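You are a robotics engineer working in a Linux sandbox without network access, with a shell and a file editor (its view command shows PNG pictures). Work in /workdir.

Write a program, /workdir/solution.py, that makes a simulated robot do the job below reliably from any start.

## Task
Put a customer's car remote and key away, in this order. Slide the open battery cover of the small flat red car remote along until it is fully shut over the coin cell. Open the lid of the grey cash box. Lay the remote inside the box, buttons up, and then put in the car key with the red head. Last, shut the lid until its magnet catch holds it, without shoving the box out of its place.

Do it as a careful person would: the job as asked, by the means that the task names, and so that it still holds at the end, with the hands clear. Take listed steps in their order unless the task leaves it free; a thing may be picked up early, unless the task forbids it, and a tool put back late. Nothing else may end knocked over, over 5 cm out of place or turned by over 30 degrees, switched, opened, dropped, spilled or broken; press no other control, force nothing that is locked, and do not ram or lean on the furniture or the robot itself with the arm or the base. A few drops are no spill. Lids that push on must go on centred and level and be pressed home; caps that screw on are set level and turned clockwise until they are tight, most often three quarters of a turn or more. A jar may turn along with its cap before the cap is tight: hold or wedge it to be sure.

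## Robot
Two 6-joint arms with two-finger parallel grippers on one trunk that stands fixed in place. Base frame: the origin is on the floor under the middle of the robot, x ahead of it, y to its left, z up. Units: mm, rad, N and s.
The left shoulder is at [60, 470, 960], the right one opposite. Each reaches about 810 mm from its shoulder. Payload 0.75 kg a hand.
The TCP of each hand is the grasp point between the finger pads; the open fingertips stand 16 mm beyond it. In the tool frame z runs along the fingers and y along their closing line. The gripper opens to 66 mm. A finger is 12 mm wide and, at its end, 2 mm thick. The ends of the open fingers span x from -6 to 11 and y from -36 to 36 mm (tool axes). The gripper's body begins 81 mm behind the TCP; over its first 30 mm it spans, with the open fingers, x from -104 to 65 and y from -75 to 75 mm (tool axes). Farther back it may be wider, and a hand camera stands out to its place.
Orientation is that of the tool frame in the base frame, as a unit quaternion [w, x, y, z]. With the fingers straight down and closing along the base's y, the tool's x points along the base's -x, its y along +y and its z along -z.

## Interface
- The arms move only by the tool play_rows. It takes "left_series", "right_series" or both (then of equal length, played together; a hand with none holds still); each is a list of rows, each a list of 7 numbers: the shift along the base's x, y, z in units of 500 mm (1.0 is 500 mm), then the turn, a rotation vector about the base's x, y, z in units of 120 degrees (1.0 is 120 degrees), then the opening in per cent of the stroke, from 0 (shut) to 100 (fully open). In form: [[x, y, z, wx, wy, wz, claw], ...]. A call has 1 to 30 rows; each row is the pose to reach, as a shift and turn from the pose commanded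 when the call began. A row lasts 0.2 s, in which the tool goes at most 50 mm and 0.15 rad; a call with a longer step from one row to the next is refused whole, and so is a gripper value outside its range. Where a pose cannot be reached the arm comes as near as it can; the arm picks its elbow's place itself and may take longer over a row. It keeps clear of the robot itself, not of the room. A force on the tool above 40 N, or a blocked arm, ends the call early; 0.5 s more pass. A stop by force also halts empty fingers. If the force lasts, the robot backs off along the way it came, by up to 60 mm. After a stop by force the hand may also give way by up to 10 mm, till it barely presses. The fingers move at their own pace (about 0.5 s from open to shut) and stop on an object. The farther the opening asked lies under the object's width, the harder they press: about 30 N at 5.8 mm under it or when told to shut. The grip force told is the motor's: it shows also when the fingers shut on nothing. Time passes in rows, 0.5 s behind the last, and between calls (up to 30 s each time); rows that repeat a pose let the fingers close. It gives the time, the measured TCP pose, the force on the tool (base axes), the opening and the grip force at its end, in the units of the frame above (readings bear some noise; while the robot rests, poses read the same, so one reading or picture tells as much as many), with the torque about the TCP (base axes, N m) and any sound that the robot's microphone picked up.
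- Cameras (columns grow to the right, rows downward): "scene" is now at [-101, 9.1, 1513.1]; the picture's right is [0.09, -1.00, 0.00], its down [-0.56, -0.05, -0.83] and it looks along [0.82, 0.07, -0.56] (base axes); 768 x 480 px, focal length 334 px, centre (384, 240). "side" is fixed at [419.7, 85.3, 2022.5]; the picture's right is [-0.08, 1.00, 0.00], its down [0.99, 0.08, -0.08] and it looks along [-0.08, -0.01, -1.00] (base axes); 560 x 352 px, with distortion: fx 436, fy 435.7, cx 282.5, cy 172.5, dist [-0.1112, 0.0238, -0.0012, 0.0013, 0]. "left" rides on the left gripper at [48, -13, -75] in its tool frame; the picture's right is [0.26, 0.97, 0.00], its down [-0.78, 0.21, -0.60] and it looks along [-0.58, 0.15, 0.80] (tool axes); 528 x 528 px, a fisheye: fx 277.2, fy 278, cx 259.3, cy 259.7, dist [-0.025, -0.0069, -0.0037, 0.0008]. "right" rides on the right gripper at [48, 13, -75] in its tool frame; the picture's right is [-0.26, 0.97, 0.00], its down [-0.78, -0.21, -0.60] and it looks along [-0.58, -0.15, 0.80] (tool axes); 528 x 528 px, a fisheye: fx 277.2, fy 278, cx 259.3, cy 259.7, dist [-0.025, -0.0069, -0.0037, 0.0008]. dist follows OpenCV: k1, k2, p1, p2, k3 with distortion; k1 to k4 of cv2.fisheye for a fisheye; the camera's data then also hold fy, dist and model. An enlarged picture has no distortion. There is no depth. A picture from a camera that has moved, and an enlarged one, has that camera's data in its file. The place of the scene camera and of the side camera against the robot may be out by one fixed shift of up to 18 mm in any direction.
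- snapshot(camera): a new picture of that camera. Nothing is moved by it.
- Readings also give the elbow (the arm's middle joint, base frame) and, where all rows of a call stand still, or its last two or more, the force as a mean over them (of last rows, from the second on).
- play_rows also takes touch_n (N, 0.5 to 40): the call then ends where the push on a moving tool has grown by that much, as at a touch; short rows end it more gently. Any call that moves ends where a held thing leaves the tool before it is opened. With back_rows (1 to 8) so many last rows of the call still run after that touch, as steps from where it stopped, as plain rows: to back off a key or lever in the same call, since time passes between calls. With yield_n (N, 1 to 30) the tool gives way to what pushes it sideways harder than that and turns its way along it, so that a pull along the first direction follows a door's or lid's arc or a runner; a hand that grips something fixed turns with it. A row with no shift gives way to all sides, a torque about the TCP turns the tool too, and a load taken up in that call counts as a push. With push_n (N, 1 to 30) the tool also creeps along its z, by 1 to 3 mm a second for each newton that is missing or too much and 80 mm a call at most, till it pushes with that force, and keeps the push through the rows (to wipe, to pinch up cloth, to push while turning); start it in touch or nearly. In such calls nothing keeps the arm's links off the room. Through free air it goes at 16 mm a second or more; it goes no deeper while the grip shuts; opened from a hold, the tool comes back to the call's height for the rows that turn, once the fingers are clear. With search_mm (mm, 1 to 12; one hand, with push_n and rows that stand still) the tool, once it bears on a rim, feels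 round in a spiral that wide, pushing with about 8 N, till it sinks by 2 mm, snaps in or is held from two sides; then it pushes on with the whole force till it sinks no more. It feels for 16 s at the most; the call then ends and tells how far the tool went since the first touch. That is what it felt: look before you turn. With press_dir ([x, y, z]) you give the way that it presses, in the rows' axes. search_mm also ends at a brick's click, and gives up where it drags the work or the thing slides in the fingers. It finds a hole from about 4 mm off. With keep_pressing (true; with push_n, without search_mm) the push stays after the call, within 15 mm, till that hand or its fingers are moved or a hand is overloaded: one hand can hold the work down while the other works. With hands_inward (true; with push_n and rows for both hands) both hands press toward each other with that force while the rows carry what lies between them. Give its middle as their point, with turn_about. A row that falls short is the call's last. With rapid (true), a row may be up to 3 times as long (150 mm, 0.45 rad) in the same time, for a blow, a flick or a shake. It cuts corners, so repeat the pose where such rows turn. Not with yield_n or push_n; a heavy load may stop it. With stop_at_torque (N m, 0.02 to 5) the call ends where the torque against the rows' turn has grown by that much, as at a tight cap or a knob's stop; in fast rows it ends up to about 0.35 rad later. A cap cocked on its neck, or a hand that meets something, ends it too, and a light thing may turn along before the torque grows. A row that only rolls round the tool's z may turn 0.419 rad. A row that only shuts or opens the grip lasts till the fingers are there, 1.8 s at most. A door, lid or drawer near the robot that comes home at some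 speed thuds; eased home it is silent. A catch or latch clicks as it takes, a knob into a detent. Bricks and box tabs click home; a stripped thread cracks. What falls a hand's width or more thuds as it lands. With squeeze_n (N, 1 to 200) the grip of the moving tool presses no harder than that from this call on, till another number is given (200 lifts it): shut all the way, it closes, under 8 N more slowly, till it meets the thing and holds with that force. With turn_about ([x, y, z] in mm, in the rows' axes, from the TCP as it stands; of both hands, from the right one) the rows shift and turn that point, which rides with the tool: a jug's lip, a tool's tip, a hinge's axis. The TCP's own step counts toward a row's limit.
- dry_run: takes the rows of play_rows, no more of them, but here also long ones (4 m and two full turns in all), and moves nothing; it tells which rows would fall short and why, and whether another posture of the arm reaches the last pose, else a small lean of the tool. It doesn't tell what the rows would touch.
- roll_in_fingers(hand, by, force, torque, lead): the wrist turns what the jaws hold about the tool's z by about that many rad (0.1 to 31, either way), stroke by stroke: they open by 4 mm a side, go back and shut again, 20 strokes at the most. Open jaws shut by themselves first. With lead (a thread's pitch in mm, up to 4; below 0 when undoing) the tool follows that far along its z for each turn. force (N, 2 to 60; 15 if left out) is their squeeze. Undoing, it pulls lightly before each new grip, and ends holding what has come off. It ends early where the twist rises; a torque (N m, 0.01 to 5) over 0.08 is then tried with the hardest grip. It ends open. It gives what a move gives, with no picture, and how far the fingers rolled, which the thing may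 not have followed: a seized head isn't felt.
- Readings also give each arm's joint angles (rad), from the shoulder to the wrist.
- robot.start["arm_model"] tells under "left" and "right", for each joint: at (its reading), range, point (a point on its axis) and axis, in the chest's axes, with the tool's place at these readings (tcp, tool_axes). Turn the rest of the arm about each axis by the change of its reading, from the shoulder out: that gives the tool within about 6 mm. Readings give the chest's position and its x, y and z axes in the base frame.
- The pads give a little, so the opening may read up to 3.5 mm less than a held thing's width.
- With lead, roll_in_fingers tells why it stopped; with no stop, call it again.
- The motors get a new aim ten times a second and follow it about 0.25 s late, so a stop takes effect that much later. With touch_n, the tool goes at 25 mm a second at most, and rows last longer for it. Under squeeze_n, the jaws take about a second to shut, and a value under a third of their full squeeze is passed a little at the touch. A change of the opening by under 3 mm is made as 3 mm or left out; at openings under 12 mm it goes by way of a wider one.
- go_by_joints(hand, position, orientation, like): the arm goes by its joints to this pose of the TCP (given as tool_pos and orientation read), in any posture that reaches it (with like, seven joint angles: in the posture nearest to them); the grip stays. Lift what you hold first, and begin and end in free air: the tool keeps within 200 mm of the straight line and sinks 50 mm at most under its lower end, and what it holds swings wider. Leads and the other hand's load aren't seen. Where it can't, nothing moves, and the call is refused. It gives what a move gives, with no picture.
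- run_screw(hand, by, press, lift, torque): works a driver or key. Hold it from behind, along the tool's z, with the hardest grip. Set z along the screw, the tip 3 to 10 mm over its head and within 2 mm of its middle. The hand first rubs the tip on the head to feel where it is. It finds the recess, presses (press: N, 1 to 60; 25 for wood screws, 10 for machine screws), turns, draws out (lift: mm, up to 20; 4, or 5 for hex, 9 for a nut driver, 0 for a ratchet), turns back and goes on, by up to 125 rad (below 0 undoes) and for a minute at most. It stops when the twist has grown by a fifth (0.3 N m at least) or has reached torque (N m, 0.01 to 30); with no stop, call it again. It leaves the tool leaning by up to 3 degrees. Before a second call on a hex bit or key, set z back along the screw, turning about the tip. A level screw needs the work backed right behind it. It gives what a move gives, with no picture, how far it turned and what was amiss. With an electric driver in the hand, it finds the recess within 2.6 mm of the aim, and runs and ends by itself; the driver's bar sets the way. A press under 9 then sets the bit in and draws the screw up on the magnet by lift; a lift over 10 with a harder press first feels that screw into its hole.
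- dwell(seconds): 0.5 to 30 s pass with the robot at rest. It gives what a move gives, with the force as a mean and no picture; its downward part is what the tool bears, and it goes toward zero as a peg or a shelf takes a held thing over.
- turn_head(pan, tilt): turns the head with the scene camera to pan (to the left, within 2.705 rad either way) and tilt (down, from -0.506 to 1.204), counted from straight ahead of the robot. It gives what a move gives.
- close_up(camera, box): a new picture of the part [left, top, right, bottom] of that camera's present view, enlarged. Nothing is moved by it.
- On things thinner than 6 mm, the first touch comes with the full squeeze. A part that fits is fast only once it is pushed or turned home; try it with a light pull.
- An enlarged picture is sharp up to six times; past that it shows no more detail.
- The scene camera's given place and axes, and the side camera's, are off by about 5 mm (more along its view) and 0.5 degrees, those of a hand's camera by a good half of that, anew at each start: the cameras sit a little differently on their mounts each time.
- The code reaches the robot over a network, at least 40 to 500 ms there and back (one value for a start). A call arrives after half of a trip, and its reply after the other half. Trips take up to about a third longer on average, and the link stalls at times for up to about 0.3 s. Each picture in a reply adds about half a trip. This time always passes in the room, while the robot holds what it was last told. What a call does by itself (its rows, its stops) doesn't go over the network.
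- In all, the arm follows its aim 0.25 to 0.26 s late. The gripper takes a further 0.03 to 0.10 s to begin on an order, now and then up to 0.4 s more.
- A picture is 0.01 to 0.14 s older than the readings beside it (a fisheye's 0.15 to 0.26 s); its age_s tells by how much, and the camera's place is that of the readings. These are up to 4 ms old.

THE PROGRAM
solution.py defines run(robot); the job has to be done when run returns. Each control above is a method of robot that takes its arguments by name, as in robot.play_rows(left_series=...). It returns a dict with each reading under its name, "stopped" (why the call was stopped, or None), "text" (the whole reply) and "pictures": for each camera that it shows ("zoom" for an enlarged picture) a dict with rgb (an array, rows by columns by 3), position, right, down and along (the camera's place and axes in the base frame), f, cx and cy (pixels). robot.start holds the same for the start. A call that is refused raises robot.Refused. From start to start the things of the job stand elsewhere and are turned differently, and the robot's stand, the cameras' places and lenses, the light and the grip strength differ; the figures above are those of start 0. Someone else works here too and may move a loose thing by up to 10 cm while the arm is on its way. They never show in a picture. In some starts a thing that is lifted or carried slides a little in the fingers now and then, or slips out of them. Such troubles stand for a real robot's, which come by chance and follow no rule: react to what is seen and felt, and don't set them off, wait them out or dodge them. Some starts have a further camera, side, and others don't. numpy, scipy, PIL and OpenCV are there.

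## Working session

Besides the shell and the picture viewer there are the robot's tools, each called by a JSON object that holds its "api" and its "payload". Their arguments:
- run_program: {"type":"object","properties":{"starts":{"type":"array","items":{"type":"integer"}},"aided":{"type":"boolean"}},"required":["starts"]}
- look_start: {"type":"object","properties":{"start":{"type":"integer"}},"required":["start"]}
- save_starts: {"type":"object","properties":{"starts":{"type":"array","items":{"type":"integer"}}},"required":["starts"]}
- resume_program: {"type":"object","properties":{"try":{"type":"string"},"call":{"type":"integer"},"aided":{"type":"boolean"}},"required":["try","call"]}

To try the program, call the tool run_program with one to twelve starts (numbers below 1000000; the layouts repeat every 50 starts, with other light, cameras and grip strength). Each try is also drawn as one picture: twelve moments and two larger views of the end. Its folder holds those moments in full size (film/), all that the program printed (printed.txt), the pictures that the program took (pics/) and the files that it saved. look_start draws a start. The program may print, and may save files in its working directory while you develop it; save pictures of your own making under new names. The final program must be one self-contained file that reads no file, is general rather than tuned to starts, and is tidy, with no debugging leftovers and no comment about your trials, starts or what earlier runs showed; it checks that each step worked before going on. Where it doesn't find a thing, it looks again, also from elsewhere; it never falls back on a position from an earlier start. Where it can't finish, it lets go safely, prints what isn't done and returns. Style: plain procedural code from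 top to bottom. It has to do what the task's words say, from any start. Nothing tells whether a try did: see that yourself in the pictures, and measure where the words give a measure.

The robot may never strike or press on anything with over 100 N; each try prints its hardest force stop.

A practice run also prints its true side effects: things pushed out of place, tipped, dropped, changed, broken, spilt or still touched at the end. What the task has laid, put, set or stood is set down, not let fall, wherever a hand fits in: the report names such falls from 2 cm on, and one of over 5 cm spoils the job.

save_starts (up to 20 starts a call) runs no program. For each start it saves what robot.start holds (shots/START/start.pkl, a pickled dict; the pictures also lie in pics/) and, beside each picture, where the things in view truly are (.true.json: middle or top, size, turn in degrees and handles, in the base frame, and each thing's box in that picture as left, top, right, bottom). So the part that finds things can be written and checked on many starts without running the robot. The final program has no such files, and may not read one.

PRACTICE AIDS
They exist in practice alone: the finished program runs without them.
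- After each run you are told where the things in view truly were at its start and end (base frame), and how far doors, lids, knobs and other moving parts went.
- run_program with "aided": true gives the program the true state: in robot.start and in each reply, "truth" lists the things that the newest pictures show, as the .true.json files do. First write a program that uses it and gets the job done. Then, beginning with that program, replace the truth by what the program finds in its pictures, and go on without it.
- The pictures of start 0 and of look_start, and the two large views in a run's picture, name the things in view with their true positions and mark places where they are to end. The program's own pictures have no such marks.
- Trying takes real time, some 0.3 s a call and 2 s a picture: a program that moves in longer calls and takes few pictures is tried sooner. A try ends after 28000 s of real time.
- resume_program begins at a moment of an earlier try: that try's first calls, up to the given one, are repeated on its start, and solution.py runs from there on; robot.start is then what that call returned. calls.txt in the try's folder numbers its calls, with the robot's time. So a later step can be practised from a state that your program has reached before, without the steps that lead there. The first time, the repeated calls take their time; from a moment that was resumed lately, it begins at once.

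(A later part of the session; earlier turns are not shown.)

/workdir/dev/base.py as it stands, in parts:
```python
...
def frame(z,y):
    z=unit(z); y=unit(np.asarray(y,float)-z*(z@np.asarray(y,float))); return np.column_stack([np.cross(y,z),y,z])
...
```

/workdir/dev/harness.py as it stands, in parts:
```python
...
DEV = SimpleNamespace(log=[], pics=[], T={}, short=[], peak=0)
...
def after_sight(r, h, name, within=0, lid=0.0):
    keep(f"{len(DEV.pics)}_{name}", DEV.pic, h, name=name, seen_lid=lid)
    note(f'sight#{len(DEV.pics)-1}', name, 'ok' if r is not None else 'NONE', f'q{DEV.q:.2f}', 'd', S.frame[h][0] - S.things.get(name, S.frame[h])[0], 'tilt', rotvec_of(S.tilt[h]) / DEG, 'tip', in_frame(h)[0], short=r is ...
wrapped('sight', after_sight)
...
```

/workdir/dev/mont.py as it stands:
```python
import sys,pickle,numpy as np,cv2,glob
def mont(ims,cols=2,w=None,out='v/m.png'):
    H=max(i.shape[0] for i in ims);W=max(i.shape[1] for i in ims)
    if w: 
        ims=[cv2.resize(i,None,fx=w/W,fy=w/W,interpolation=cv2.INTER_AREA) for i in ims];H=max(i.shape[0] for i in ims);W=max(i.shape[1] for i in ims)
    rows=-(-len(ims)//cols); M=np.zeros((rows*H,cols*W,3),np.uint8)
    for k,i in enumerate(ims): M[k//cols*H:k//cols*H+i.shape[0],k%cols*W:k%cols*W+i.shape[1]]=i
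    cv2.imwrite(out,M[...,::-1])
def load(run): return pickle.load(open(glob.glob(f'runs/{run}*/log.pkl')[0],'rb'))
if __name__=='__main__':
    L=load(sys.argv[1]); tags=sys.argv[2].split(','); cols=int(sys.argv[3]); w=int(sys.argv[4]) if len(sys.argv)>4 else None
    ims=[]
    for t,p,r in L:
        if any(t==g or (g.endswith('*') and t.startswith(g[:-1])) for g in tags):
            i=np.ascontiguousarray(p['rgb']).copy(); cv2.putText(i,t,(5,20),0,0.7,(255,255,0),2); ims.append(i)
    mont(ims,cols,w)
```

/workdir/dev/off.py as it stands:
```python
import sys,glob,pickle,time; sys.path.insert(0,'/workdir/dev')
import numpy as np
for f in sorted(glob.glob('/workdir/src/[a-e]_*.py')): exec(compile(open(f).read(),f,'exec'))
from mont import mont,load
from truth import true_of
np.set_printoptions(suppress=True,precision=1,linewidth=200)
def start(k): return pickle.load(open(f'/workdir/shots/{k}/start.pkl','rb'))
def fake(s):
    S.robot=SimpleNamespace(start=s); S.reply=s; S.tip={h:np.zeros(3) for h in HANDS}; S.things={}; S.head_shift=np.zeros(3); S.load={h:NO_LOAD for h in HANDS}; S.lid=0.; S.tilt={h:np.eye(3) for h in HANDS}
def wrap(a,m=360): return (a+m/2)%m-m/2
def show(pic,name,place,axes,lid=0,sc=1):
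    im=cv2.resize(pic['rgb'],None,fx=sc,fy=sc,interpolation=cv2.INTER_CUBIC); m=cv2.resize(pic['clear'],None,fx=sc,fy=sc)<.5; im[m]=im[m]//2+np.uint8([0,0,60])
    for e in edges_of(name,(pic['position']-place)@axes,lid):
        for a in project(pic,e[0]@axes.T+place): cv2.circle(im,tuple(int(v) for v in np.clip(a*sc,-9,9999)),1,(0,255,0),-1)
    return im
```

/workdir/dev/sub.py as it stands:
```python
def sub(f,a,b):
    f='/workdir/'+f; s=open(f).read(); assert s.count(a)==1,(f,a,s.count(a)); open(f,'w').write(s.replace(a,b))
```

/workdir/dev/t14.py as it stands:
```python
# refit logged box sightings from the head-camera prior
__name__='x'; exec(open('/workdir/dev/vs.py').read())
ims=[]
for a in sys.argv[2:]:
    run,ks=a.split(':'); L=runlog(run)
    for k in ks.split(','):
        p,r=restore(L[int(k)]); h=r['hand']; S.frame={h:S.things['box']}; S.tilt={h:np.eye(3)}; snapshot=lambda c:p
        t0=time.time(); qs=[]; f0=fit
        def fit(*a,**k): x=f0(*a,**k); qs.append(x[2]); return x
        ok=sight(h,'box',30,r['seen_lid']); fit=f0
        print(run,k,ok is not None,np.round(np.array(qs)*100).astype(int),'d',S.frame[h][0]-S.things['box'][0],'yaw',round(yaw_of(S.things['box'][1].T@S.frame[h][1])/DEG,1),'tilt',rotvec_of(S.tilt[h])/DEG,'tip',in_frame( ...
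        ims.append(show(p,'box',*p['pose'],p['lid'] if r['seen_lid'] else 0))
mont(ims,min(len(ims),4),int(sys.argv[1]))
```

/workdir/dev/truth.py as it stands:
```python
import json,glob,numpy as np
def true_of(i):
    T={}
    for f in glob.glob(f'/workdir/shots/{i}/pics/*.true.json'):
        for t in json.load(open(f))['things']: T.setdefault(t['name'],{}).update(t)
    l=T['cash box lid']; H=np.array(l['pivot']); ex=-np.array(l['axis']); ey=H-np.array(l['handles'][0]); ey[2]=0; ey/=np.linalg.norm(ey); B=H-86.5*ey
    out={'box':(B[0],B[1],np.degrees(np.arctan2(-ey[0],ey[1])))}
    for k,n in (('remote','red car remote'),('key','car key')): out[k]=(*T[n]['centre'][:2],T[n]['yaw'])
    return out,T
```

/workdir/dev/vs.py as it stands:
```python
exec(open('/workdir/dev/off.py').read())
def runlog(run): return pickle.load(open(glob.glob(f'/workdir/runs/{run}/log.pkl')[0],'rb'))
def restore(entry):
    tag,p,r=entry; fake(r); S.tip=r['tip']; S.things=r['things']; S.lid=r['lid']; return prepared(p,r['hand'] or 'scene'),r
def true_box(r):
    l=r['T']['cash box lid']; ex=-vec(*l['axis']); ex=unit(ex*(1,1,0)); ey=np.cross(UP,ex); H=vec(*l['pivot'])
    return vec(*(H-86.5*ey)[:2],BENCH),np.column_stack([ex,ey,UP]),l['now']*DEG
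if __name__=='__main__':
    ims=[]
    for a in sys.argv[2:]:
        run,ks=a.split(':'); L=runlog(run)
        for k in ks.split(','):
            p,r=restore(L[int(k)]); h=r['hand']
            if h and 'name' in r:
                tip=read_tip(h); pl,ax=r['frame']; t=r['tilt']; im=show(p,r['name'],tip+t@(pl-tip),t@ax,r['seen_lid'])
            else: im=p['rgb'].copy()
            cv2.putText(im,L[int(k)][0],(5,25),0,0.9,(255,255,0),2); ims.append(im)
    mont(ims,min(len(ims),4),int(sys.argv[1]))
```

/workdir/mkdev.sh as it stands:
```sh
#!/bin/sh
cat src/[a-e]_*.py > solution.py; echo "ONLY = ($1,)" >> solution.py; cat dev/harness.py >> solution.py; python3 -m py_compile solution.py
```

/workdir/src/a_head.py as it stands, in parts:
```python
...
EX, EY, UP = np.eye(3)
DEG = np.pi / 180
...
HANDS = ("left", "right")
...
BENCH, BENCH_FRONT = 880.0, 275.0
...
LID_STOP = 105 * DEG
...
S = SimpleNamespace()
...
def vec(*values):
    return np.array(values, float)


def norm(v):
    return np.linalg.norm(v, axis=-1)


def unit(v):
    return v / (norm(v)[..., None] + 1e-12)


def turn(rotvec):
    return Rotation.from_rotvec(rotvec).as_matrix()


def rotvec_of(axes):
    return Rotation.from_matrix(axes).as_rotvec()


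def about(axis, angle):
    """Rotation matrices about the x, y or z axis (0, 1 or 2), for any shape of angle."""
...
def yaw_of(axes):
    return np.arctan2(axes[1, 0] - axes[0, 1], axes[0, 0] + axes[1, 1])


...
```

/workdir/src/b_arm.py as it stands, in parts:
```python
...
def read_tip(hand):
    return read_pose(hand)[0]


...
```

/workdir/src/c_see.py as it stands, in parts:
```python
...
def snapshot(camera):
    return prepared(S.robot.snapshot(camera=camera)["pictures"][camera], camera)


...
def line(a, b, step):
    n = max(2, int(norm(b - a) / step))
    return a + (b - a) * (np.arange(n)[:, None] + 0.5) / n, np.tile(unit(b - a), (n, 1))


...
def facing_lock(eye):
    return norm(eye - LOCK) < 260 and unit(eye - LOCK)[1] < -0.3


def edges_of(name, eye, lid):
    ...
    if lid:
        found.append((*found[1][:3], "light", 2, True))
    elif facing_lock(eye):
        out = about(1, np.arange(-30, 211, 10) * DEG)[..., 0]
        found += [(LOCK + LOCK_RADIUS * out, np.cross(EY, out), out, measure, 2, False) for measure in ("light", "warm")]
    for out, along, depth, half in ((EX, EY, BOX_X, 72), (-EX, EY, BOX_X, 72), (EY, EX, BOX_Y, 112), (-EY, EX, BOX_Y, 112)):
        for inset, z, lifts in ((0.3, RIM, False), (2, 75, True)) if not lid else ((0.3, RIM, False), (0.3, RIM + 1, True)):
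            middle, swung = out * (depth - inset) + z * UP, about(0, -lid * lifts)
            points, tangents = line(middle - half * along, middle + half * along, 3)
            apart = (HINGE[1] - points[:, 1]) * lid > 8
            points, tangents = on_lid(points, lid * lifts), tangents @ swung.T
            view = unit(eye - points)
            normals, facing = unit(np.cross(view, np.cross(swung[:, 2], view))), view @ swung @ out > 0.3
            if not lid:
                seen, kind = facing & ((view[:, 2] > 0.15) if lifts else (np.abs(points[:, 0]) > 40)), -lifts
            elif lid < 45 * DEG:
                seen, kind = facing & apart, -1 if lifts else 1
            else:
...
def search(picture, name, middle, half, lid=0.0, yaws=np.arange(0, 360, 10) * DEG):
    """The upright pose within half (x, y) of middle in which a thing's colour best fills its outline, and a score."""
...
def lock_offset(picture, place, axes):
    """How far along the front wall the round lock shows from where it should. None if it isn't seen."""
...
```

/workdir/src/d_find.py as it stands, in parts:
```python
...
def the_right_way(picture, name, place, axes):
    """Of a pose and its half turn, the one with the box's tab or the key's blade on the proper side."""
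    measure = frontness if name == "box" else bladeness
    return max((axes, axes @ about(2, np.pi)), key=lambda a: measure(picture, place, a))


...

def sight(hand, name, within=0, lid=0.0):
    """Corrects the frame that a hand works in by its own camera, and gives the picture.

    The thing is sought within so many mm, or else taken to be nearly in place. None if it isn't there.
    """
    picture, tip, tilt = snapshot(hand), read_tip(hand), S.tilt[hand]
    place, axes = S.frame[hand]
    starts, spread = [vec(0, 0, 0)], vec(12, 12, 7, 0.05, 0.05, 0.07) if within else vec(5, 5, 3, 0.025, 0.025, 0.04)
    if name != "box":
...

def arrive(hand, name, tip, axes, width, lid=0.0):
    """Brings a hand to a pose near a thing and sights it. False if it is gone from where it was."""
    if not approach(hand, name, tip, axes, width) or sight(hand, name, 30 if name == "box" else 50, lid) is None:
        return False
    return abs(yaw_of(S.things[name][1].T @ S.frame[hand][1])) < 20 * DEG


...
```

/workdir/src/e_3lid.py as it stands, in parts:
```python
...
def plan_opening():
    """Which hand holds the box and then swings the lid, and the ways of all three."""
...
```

View /workdir/v/m.png

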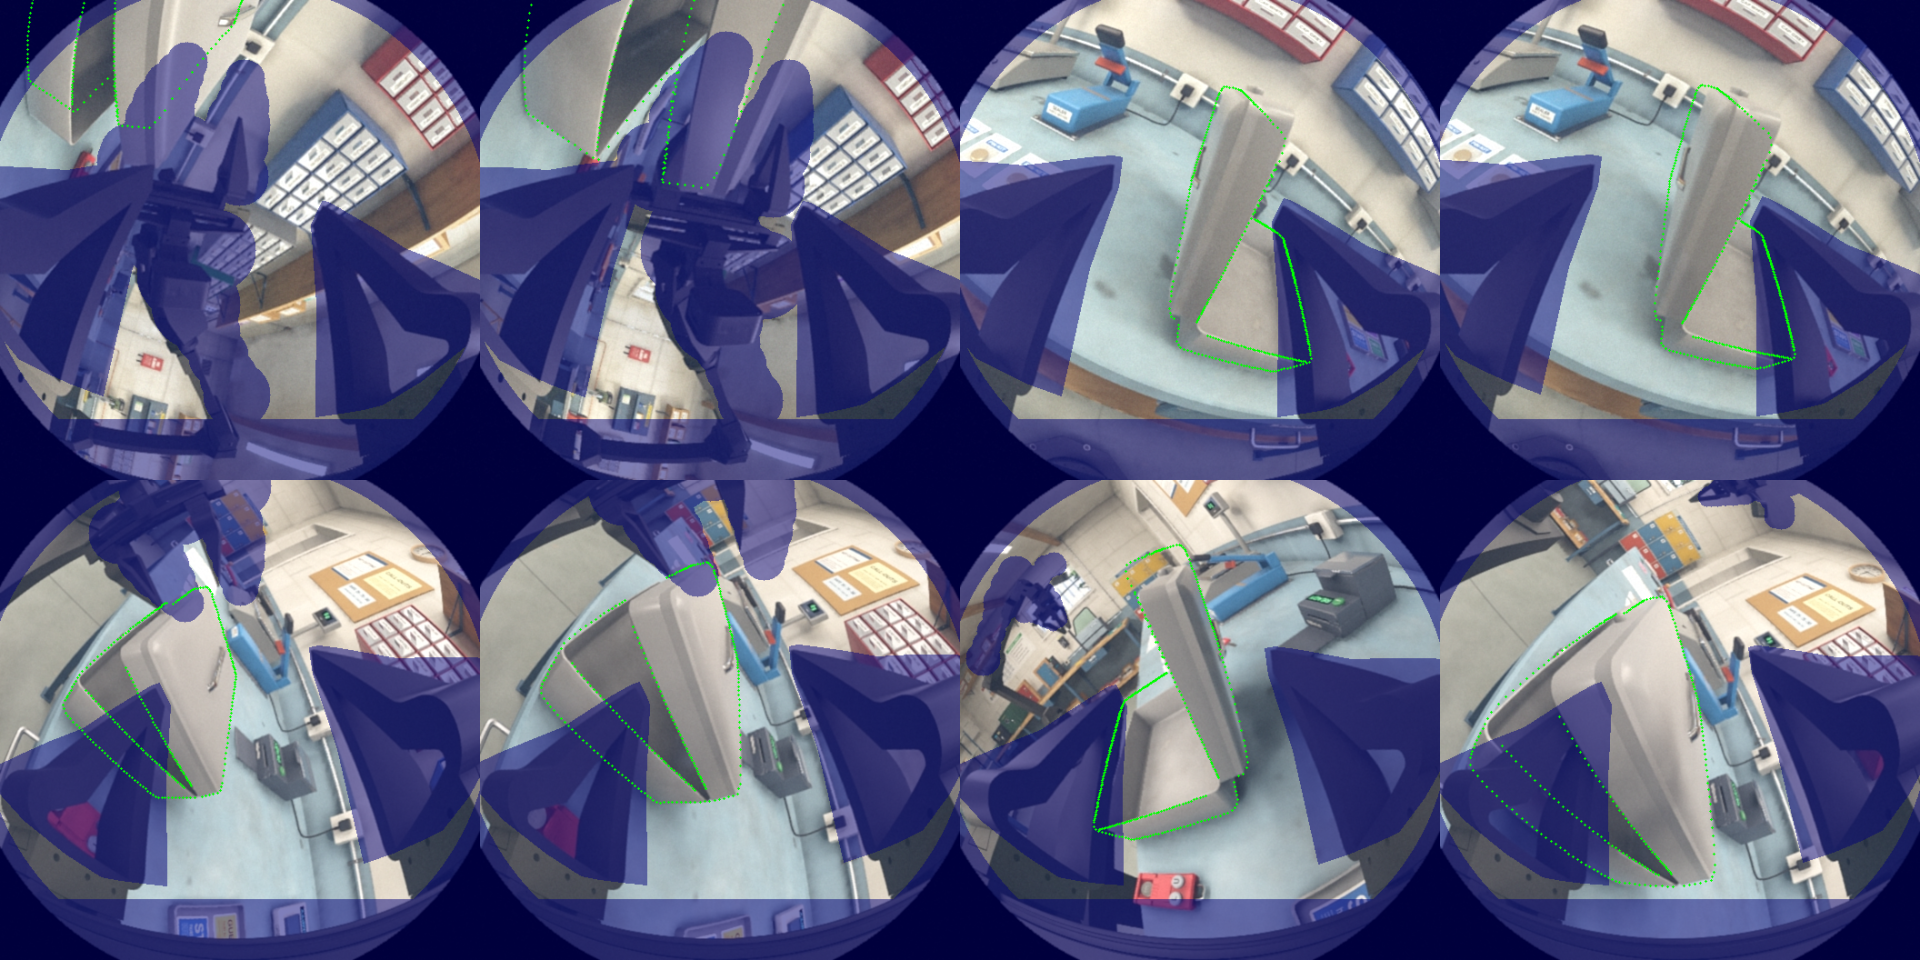

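```bash
cd /workdir; python3 - <<'E'
exec(open('dev/sub.py').read())
s=open('src/d_find.py').read()
a=s.index('def sight'); b=s.index('def arrive')
s=s[:a]+'''def best_fit(picture, place, axes, spread, tip, lid):
    """Fits the box from many poses scattered round the one given, and then round the best that were found."""
    def rank(found):
        return 0.0012 * norm(found[0] - place) + 0.4 * norm(rotvec_of(found[1] @ axes.T)) - found[2]

    fits = [fit(picture, "box", place, axes, (14, 10, 7, 5, 3, 2), spread, tip, lid)]
    for count, parents, scatter, reaches in ((24, 0, 1.0, (12, 8, 5, 3, 2)), (12, 4, 0.6, (7, 5, 3, 2)), (6, 2, 0.3, (4, 3, 2, 2))):
        seeds = fits[:parents] or [(place, axes, 0, lid)]
        for (p, a, _, angle), change in zip(itertools.cycle(seeds), scatter * spread * S.chance.normal(size=(count, 6))):
            p, a = tip + turn(change[3:]) @ (p - tip) + change[:3], turn(change[3:]) @ a
            fits.append(fit(picture, "box", p, a, reaches, spread, tip, angle if 0 < lid < LID_STOP else lid))
        fits.sort(key=rank)
    return fits[0]


def sight(hand, name, within=0, lid=0.0):
    """Corrects the frame that a hand works in by its own camera, and gives the picture.

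    The thing is sought within so many mm, or else taken to be nearly in place. None if it isn't there.
    """
    picture, tip, tilt = snapshot(hand), read_tip(hand), S.tilt[hand]
    place, axes = S.frame[hand]
    spread = vec(12, 12, 8, 0.05, 0.05, 0.07) if within else vec(5, 5, 3, 0.025, 0.025, 0.04)
    if within > 35 or within and name != "box":
        turns = np.arange(-20, 21, 5) if name == "box" else np.arange(0, 360, 10)
        place, axes, score = search(picture, name, place, (within, within), lid, yaw_of(axes) + turns * DEG)
        if score < 0.3:
            return None
    place, axes = tip + tilt @ (place - tip), tilt @ axes
    if name == "box":
        place, axes, quality, picture["lid"] = best_fit(picture, place, axes, spread, tip, lid)
    else:
        place, axes, quality, _ = fit(picture, name, place, axes, (6, 4, 3, 2, 1, 1), spread, tip)
    picture["pose"], picture["quality"] = (place, axes), quality
    if quality < 0.4:
        return None
    if name == "box" and not lid and facing_lock((picture["position"] - place) @ axes):
        offset = lock_offset(picture, place, axes)
        if offset is not None:
            place, axes = fit(picture, name, place + offset * axes[:, 0], axes, (4, 3, 2, 2), spread, tip)[:2]
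    if name == "key" and within:
        axes = the_right_way(picture, name, place, axes)
    S.tilt[hand] = tilt = turn(np.cross(UP, axes[:, 2]))
    S.frame[hand] = (tip + (place - tip) @ tilt, about(2, yaw_of(tilt.T @ axes)))
    return picture


'''+s[b:]
open('src/d_find.py','w').write(s)
sub('dev/t14.py',"np.round(np.array(qs)*100).astype(int)","np.sort(np.round(np.array(qs)*100).astype(int))[::-1][[0,2,5,10,20]]")
sub('dev/off.py',"S.lid=0.;","S.lid=0.; S.chance=np.random.default_rng(0); S.attempt=0;")
sub('dev/harness.py',"f'q{DEV.q:.2f}'","f\"q{DEV.pic.get('quality', 0):.2f} lid{DEV.pic.get('lid', 0) / DEG:.0f}\"")
E
export OMP_NUM_THREADS=1; python3 dev/t14.py 480 040_start34:10,11,15,17 040_start7:10,11,15,16
```

```text
040_start34 10 True [80 80 79 79 77] d [-15.3 -22.9   9.1] yaw -0.9 tilt [ 3.9 -3.2  0. ] tip [-156.    -3.5  155.8] lid 15.5 14.8 1.3s
040_start34 11 True [93 92 90 88 85] d [ -7.4 -26.6   5.6] yaw -6.3 tilt [ 1.  -2.1  0. ] tip [-139.2  -46.9  111.6] lid 16.5 15.1 1.4s
040_start34 15 True [49 47 46 38 34] d [-27.2 -30.6   6.6] yaw -4.2 tilt [ 2.3 -1.8  0. ] tip [-153.3  152.4  176.3] lid 105.0 105.0 1.9s
040_start34 17 True [60 50 49 36 32] d [-29.3 -30.8   5.6] yaw -4.3 tilt [ 2.2 -2.2  0. ] tip [-152.   156.8  177.1] lid 105.0 105.0 1.8s
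040_start7 10 True [72 71 71 71 62] d [ 8.2  1.9 -7.4] yaw -1.8 tilt [-2.  -2.3  0. ] tip [175.3 -40.3 177.1] lid 16.5 17.0 1.4s
040_start7 11 True [69 69 69 69 57] d [ 5.   3.2 -8.8] yaw -2.0 tilt [-2.4 -3.2  0. ] tip [148.5 -28.6 127.9] lid 17.0 17.2 1.4s
040_start7 15 True [66 63 61 59 50] d [-12.4   7.   -6.8] yaw 5.9 tilt [-2.7 -2.9  0. ] tip [189.  136.2 175.5] lid 105.0 105.0 1.7s
040_start7 16 True [57 56 56 55 44] d [ 2.3 -4.  -6. ] yaw -0.0 tilt [-2.  -2.2  0. ] tip [ 93.3 -47.6 121.5] lid 13.0 14.4 1.4s
```

View /workdir/v/m.png

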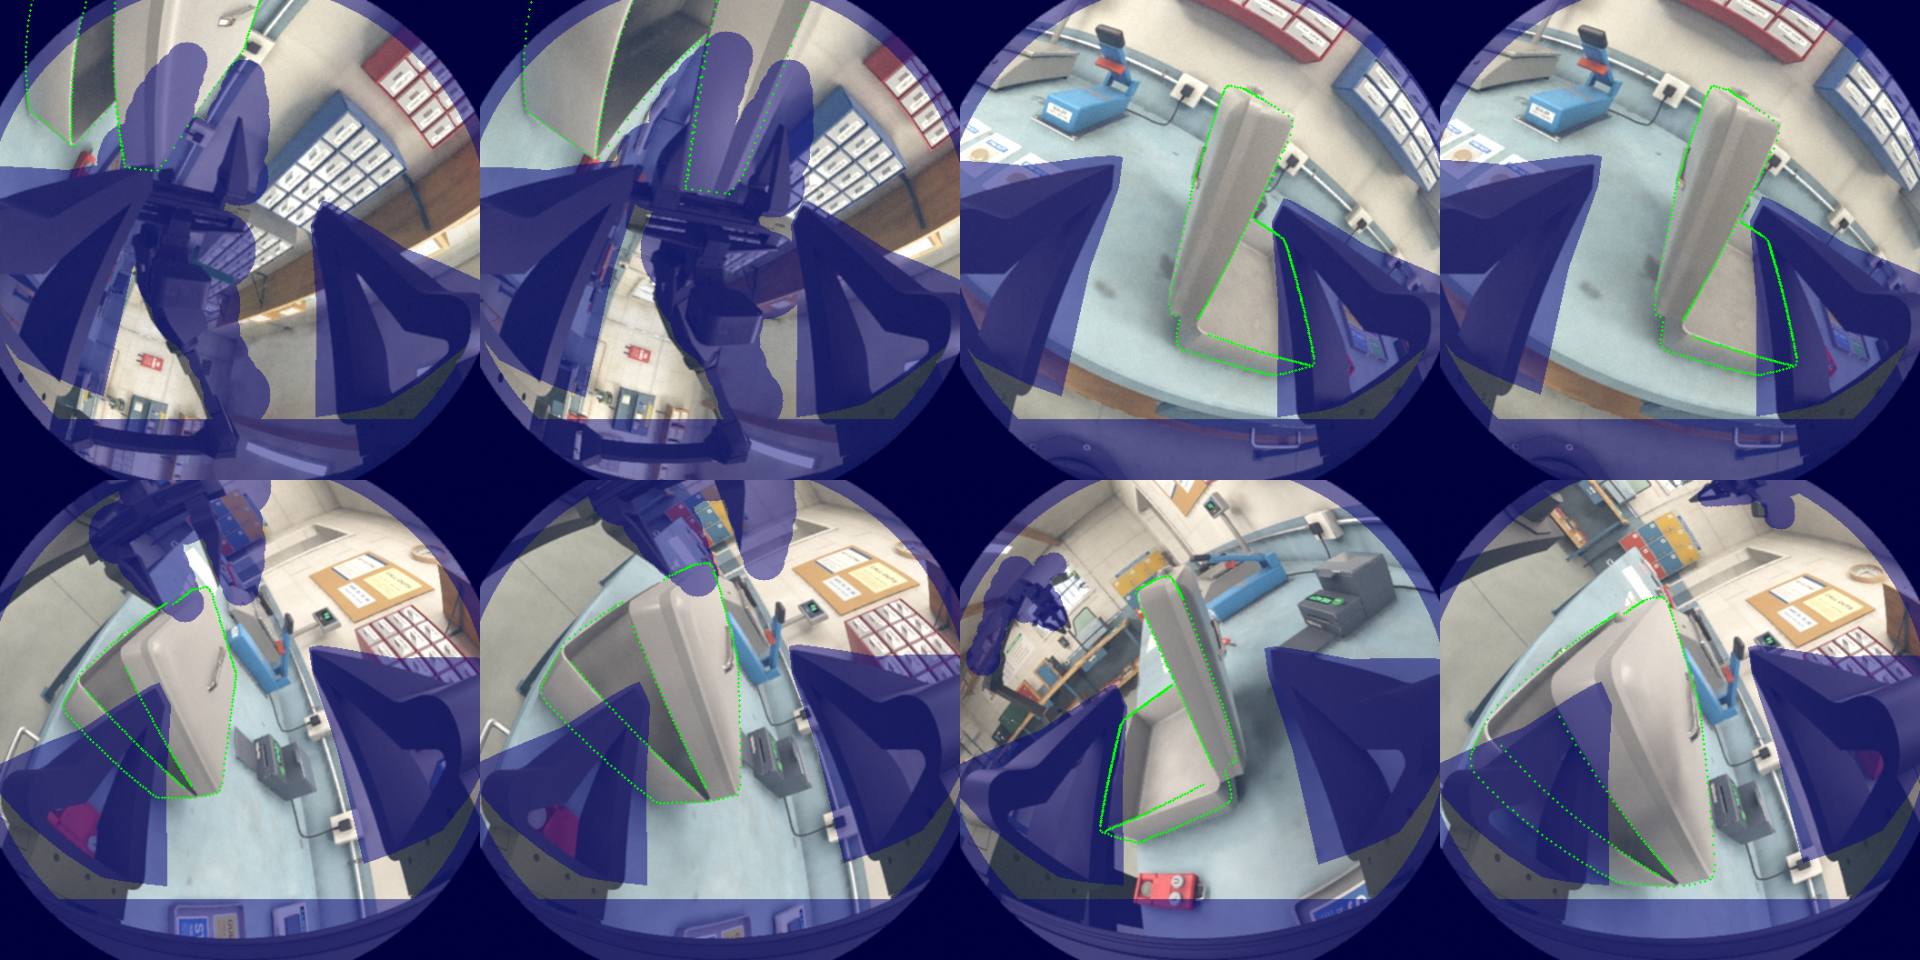

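```bash
cd /workdir; export OMP_NUM_THREADS=1; python3 dev/t14.py 480 040_start34:18; cp v/m.png v/m1.png; ls runs/040_start34/film runs/040_start34/pics | tr '\n' ' ' | cut -c1-900; tail -22 runs/040_start34/calls.txt | cut -c1-150
```

```text
040_start34 18 True [80 79 76 74 53] d [ 10.3 -22.2  26.9] yaw -3.9 tilt [-1.7 -1.1  0. ] tip [-123.6  -68.4   94.7] lid 4.2 9.4 1.4s
runs/040_start34/film: 00_0s.png 01_15s.png 02_35s.png 03_49s.png 04_66s.png 05_81s.png 06_95s.png 07_120s.png 08_128s.png 09_146s.png 10_177s.png 11_195s.png  runs/040_start34/pics: 000_left.json 000_left.png 000_right.json 000_right.png 000_scene.json 000_scene.png 000_side.json 000_side.png 004_scene.json 004_scene.png 005_zoom.json 005_zoom.png 007_left.json 007_left.png 011_right.json 011_right.png 014_scene.json 014_scene.png 015_zoom.json 015_zoom.png 016_zoom.json 016_zoom.png 017_zoom.json 017_zoom.png 021_left.json 021_left.png 025_left.json 025_left.png 030_scene.json 030_scene.png 034_right.json 034_right.png 037_right.json 037_right.png 044_scene.json 044_scene.png 049_left.json 049_left.png 051_left.json 051_left.png 052_scene.json 052_scene.png 070_scene.json 070_scene.png 071_zoom.json 071_zoom.png 072_scene.json 072_scene.png 073_zoom.json 073_zoom.png 077_left.json 077_
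68 143.2 s play_rows
69 146.0 s play_rows
70 146.2 s snapshot
71 149.5 s play_rows
72 156.1 s play_rows
73 158.0 s play_rows
74 158.1 s snapshot
75 163.8 s play_rows
76 165.5 s play_rows
77 169.8 s play_rows
78 174.1 s play_rows
79 176.9 s play_rows
80 177.0 s snapshot
81 177.4 s snapshot
82 177.7 s snapshot
83 181.9 s play_rows
84 182.0 s snapshot
85 186.2 s play_rows
86 190.1 s play_rows
87 190.2 s snapshot
88 190.6 s close_up
89 194.6 s play_rows
```

View /workdir/v/m1.png

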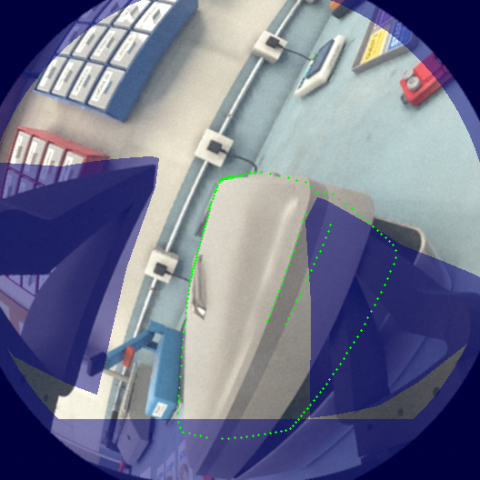

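```bash
cd /workdir; python3 - <<'E'
exec(open('dev/sub.py').read())
sub('src/d_find.py','''        return 0.0012 * norm(found[0] - place) + 0.4 * norm(rotvec_of(found[1] @ axes.T)) - found[2]
''','''        rotation = found[1] @ axes.T
        change = np.r_[found[0] - tip - rotation @ (place - tip), rotvec_of(rotation)]
        return 0.006 * np.sum((change / spread) ** 2) - found[2]
''')
sub('src/c_see.py',"            points, tangents = line(middle - half * along, middle + half * along, 3)\n",
"            points, tangents = line(middle - half * along, middle + half * along, 3 / max(norm(np.cross(along, unit(eye - middle))), 0.2))\n")
E
cat > dev/t15.py <<'E'
exec(open('/workdir/dev/off.py').read())
def one(i):
    s=start(i); fake(s); S.tip={h:vec(3,0,17.5) for h in HANDS}
    t,T=true_of(i); o=f"{i} {np.round(t['box'])}\n"; P=vec(*t['box'][:2],BENCH)
    for far,way in ((0,0),(32,-50),(32,0),(32,50)):
        o+=f"   {far:2d},{way:3d}:"
        for dy in (-25,-12,0,12,25):
            S.things={'box':(P-far*about(2,way*DEG)[:,0],about(2,(t['box'][2]+dy)*DEG))}
            c,hand,hold,tab,w=plan_opening(); o+=f" {min(c,99):3.0f}{hand[0]}({min(tab.cost,99):2.0f})"
        o+="\n"
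    return o
from multiprocessing import Pool
for o in Pool(2).map(one,[int(a) for a in sys.argv[1:]]): print(o,end='')
E
export OMP_NUM_THREADS=1; time python3 dev/t15.py 5 10 13 18 19 23 27 29 31 49
```

```text
5 [422.  30. 139.]
    0,  0:   5r( 2)   4r( 1)  14r( 1)   9r( 0)   3r( 0)
   32,-50:   5r( 1)   4r( 1)  11r( 0)  99r( 0)   4r( 0)
   32,  0:   4r( 1)   3r( 1)   6r( 0)   8r( 0)   3r( 0)
   32, 50:   4r( 1)   3r( 1)   6r( 0)   5r( 0)   2r( 0)
10 [434. -71.  73.]
    0,  0:  11l( 1)   6l( 1)   6l( 2)   7l( 4)  99r(99)
   32,-50:   5l( 1)   5l( 1)   5l( 2)   6l( 4)  10r( 8)
   32,  0:   5l( 1)   4l( 2)   5l( 2)   6l( 3)  10r( 8)
   32, 50:   9l( 1)   5l( 1)   5l( 2)   6l( 3)  13r(10)
13 [437.  75. 156.]
    0,  0:  10r( 1)  99r( 0)  99r( 0)   4r( 0)   2r( 0)
   32,-50:   9r( 1)  99r( 0)  99r( 0)   6r( 0)   3r( 0)
   32,  0:   5r( 1)  99r( 0)  99r( 0)   4r( 0)   2r( 0)
   32, 50:   5r( 1)  99r( 0)   8r( 0)   3r( 0)   2r( 0)
18 [488. 125. 101.]
    0,  0:  99l(99)  99l(99)  10r( 5)  12r( 3)  99r( 1)
   32,-50:  99l(99)  99r(99)   9r( 4)  11r( 2)  99r( 1)
   32,  0:  99l(99)  99r(99)   8r( 3)   8r( 2)  99r( 1)
   32, 50:  99l(99)  99r(99)   8r( 4)   8r( 2)  99r( 1)
19 [453.  33.  92.]
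    0,  0:   7l( 3)  15l(12)  99r(99)   7r( 4)   6r( 2)
   32,-50:   6l( 3)  12l(10)  12r( 9)   6r( 3)   6r( 1)
   32,  0:   5l( 2)   7l( 5)   8r( 6)   6r( 3)   5r( 1)
   32, 50:   5l( 2)   7l( 5)  99r(99)   6r( 3)   5r( 2)
23 [470.  91.  83.]
    0,  0:   7l( 3)  13l(10)  99l(99)  99r(99)   8r( 3)
   32,-50:   7l( 3)  12l( 9)  99r(99)   8r( 5)   7r( 2)
   32,  0:   6l( 2)   7l( 5)  99r(99)   7r( 4)   6r( 2)
   32, 50:   6l( 2)   8l( 4)  99l(99)  12r(10)   6r( 3)
27 [483.  63.  77.]
    0,  0:   9l( 2)   8l( 5)  99l(99)  99l(99)  15r(11)
   32,-50:   7l( 2)   8l( 4)  99l(99)  99r(99)   8r( 4)
   32,  0:   6l( 2)   7l( 3)  13l(11)  99r(99)   7r( 4)
   32, 50:   7l( 2)   7l( 3)  13l(11)  99r(99)   8r( 5)
29 [487.  36.  95.]
    0,  0:  11l( 8)  99l(99)  99l(99)   9r( 5)   9r( 2)
   32,-50:  10l( 7)  99l(99)  99r(99)   7r( 3)   8r( 2)
   32,  0:   7l( 4)  99l(99)  99r(99)   7r( 3)   7r( 2)
   32, 50:   7l( 4)  99l(99)  99r(99)   8r( 4)   7r( 2)
31 [476.  97.  88.]
    0,  0:  10l( 6)  99l(99)  99l(99)   9r( 5)   8r( 2)
   32,-50:   8l( 4)  99l(99)  99r(99)   8r( 4)   8r( 2)
   32,  0:   7l( 3)  12l( 9)  99r(99)   7r( 3)   6r( 2)
   32, 50:   7l( 3)  12l( 9)  99r(99)   8r( 4)   6r( 2)
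49 [494. 168.  88.]
    0,  0:  99l(99)  99l(99)  99l(99)  14r( 6)  99r( 3)
   32,-50:  99l(99)  99l(99)  99r(99)  12r( 4)  99r( 2)
   32,  0:  12l( 9)  99l(99)  99r(99)   9r( 3)  99r( 2)
   32, 50:  14l(10)  99l(99)  99r(99)   9r( 4)  12r( 2)
real	0m54.199s
user	1m24.189s
sys	0m6.586s
```

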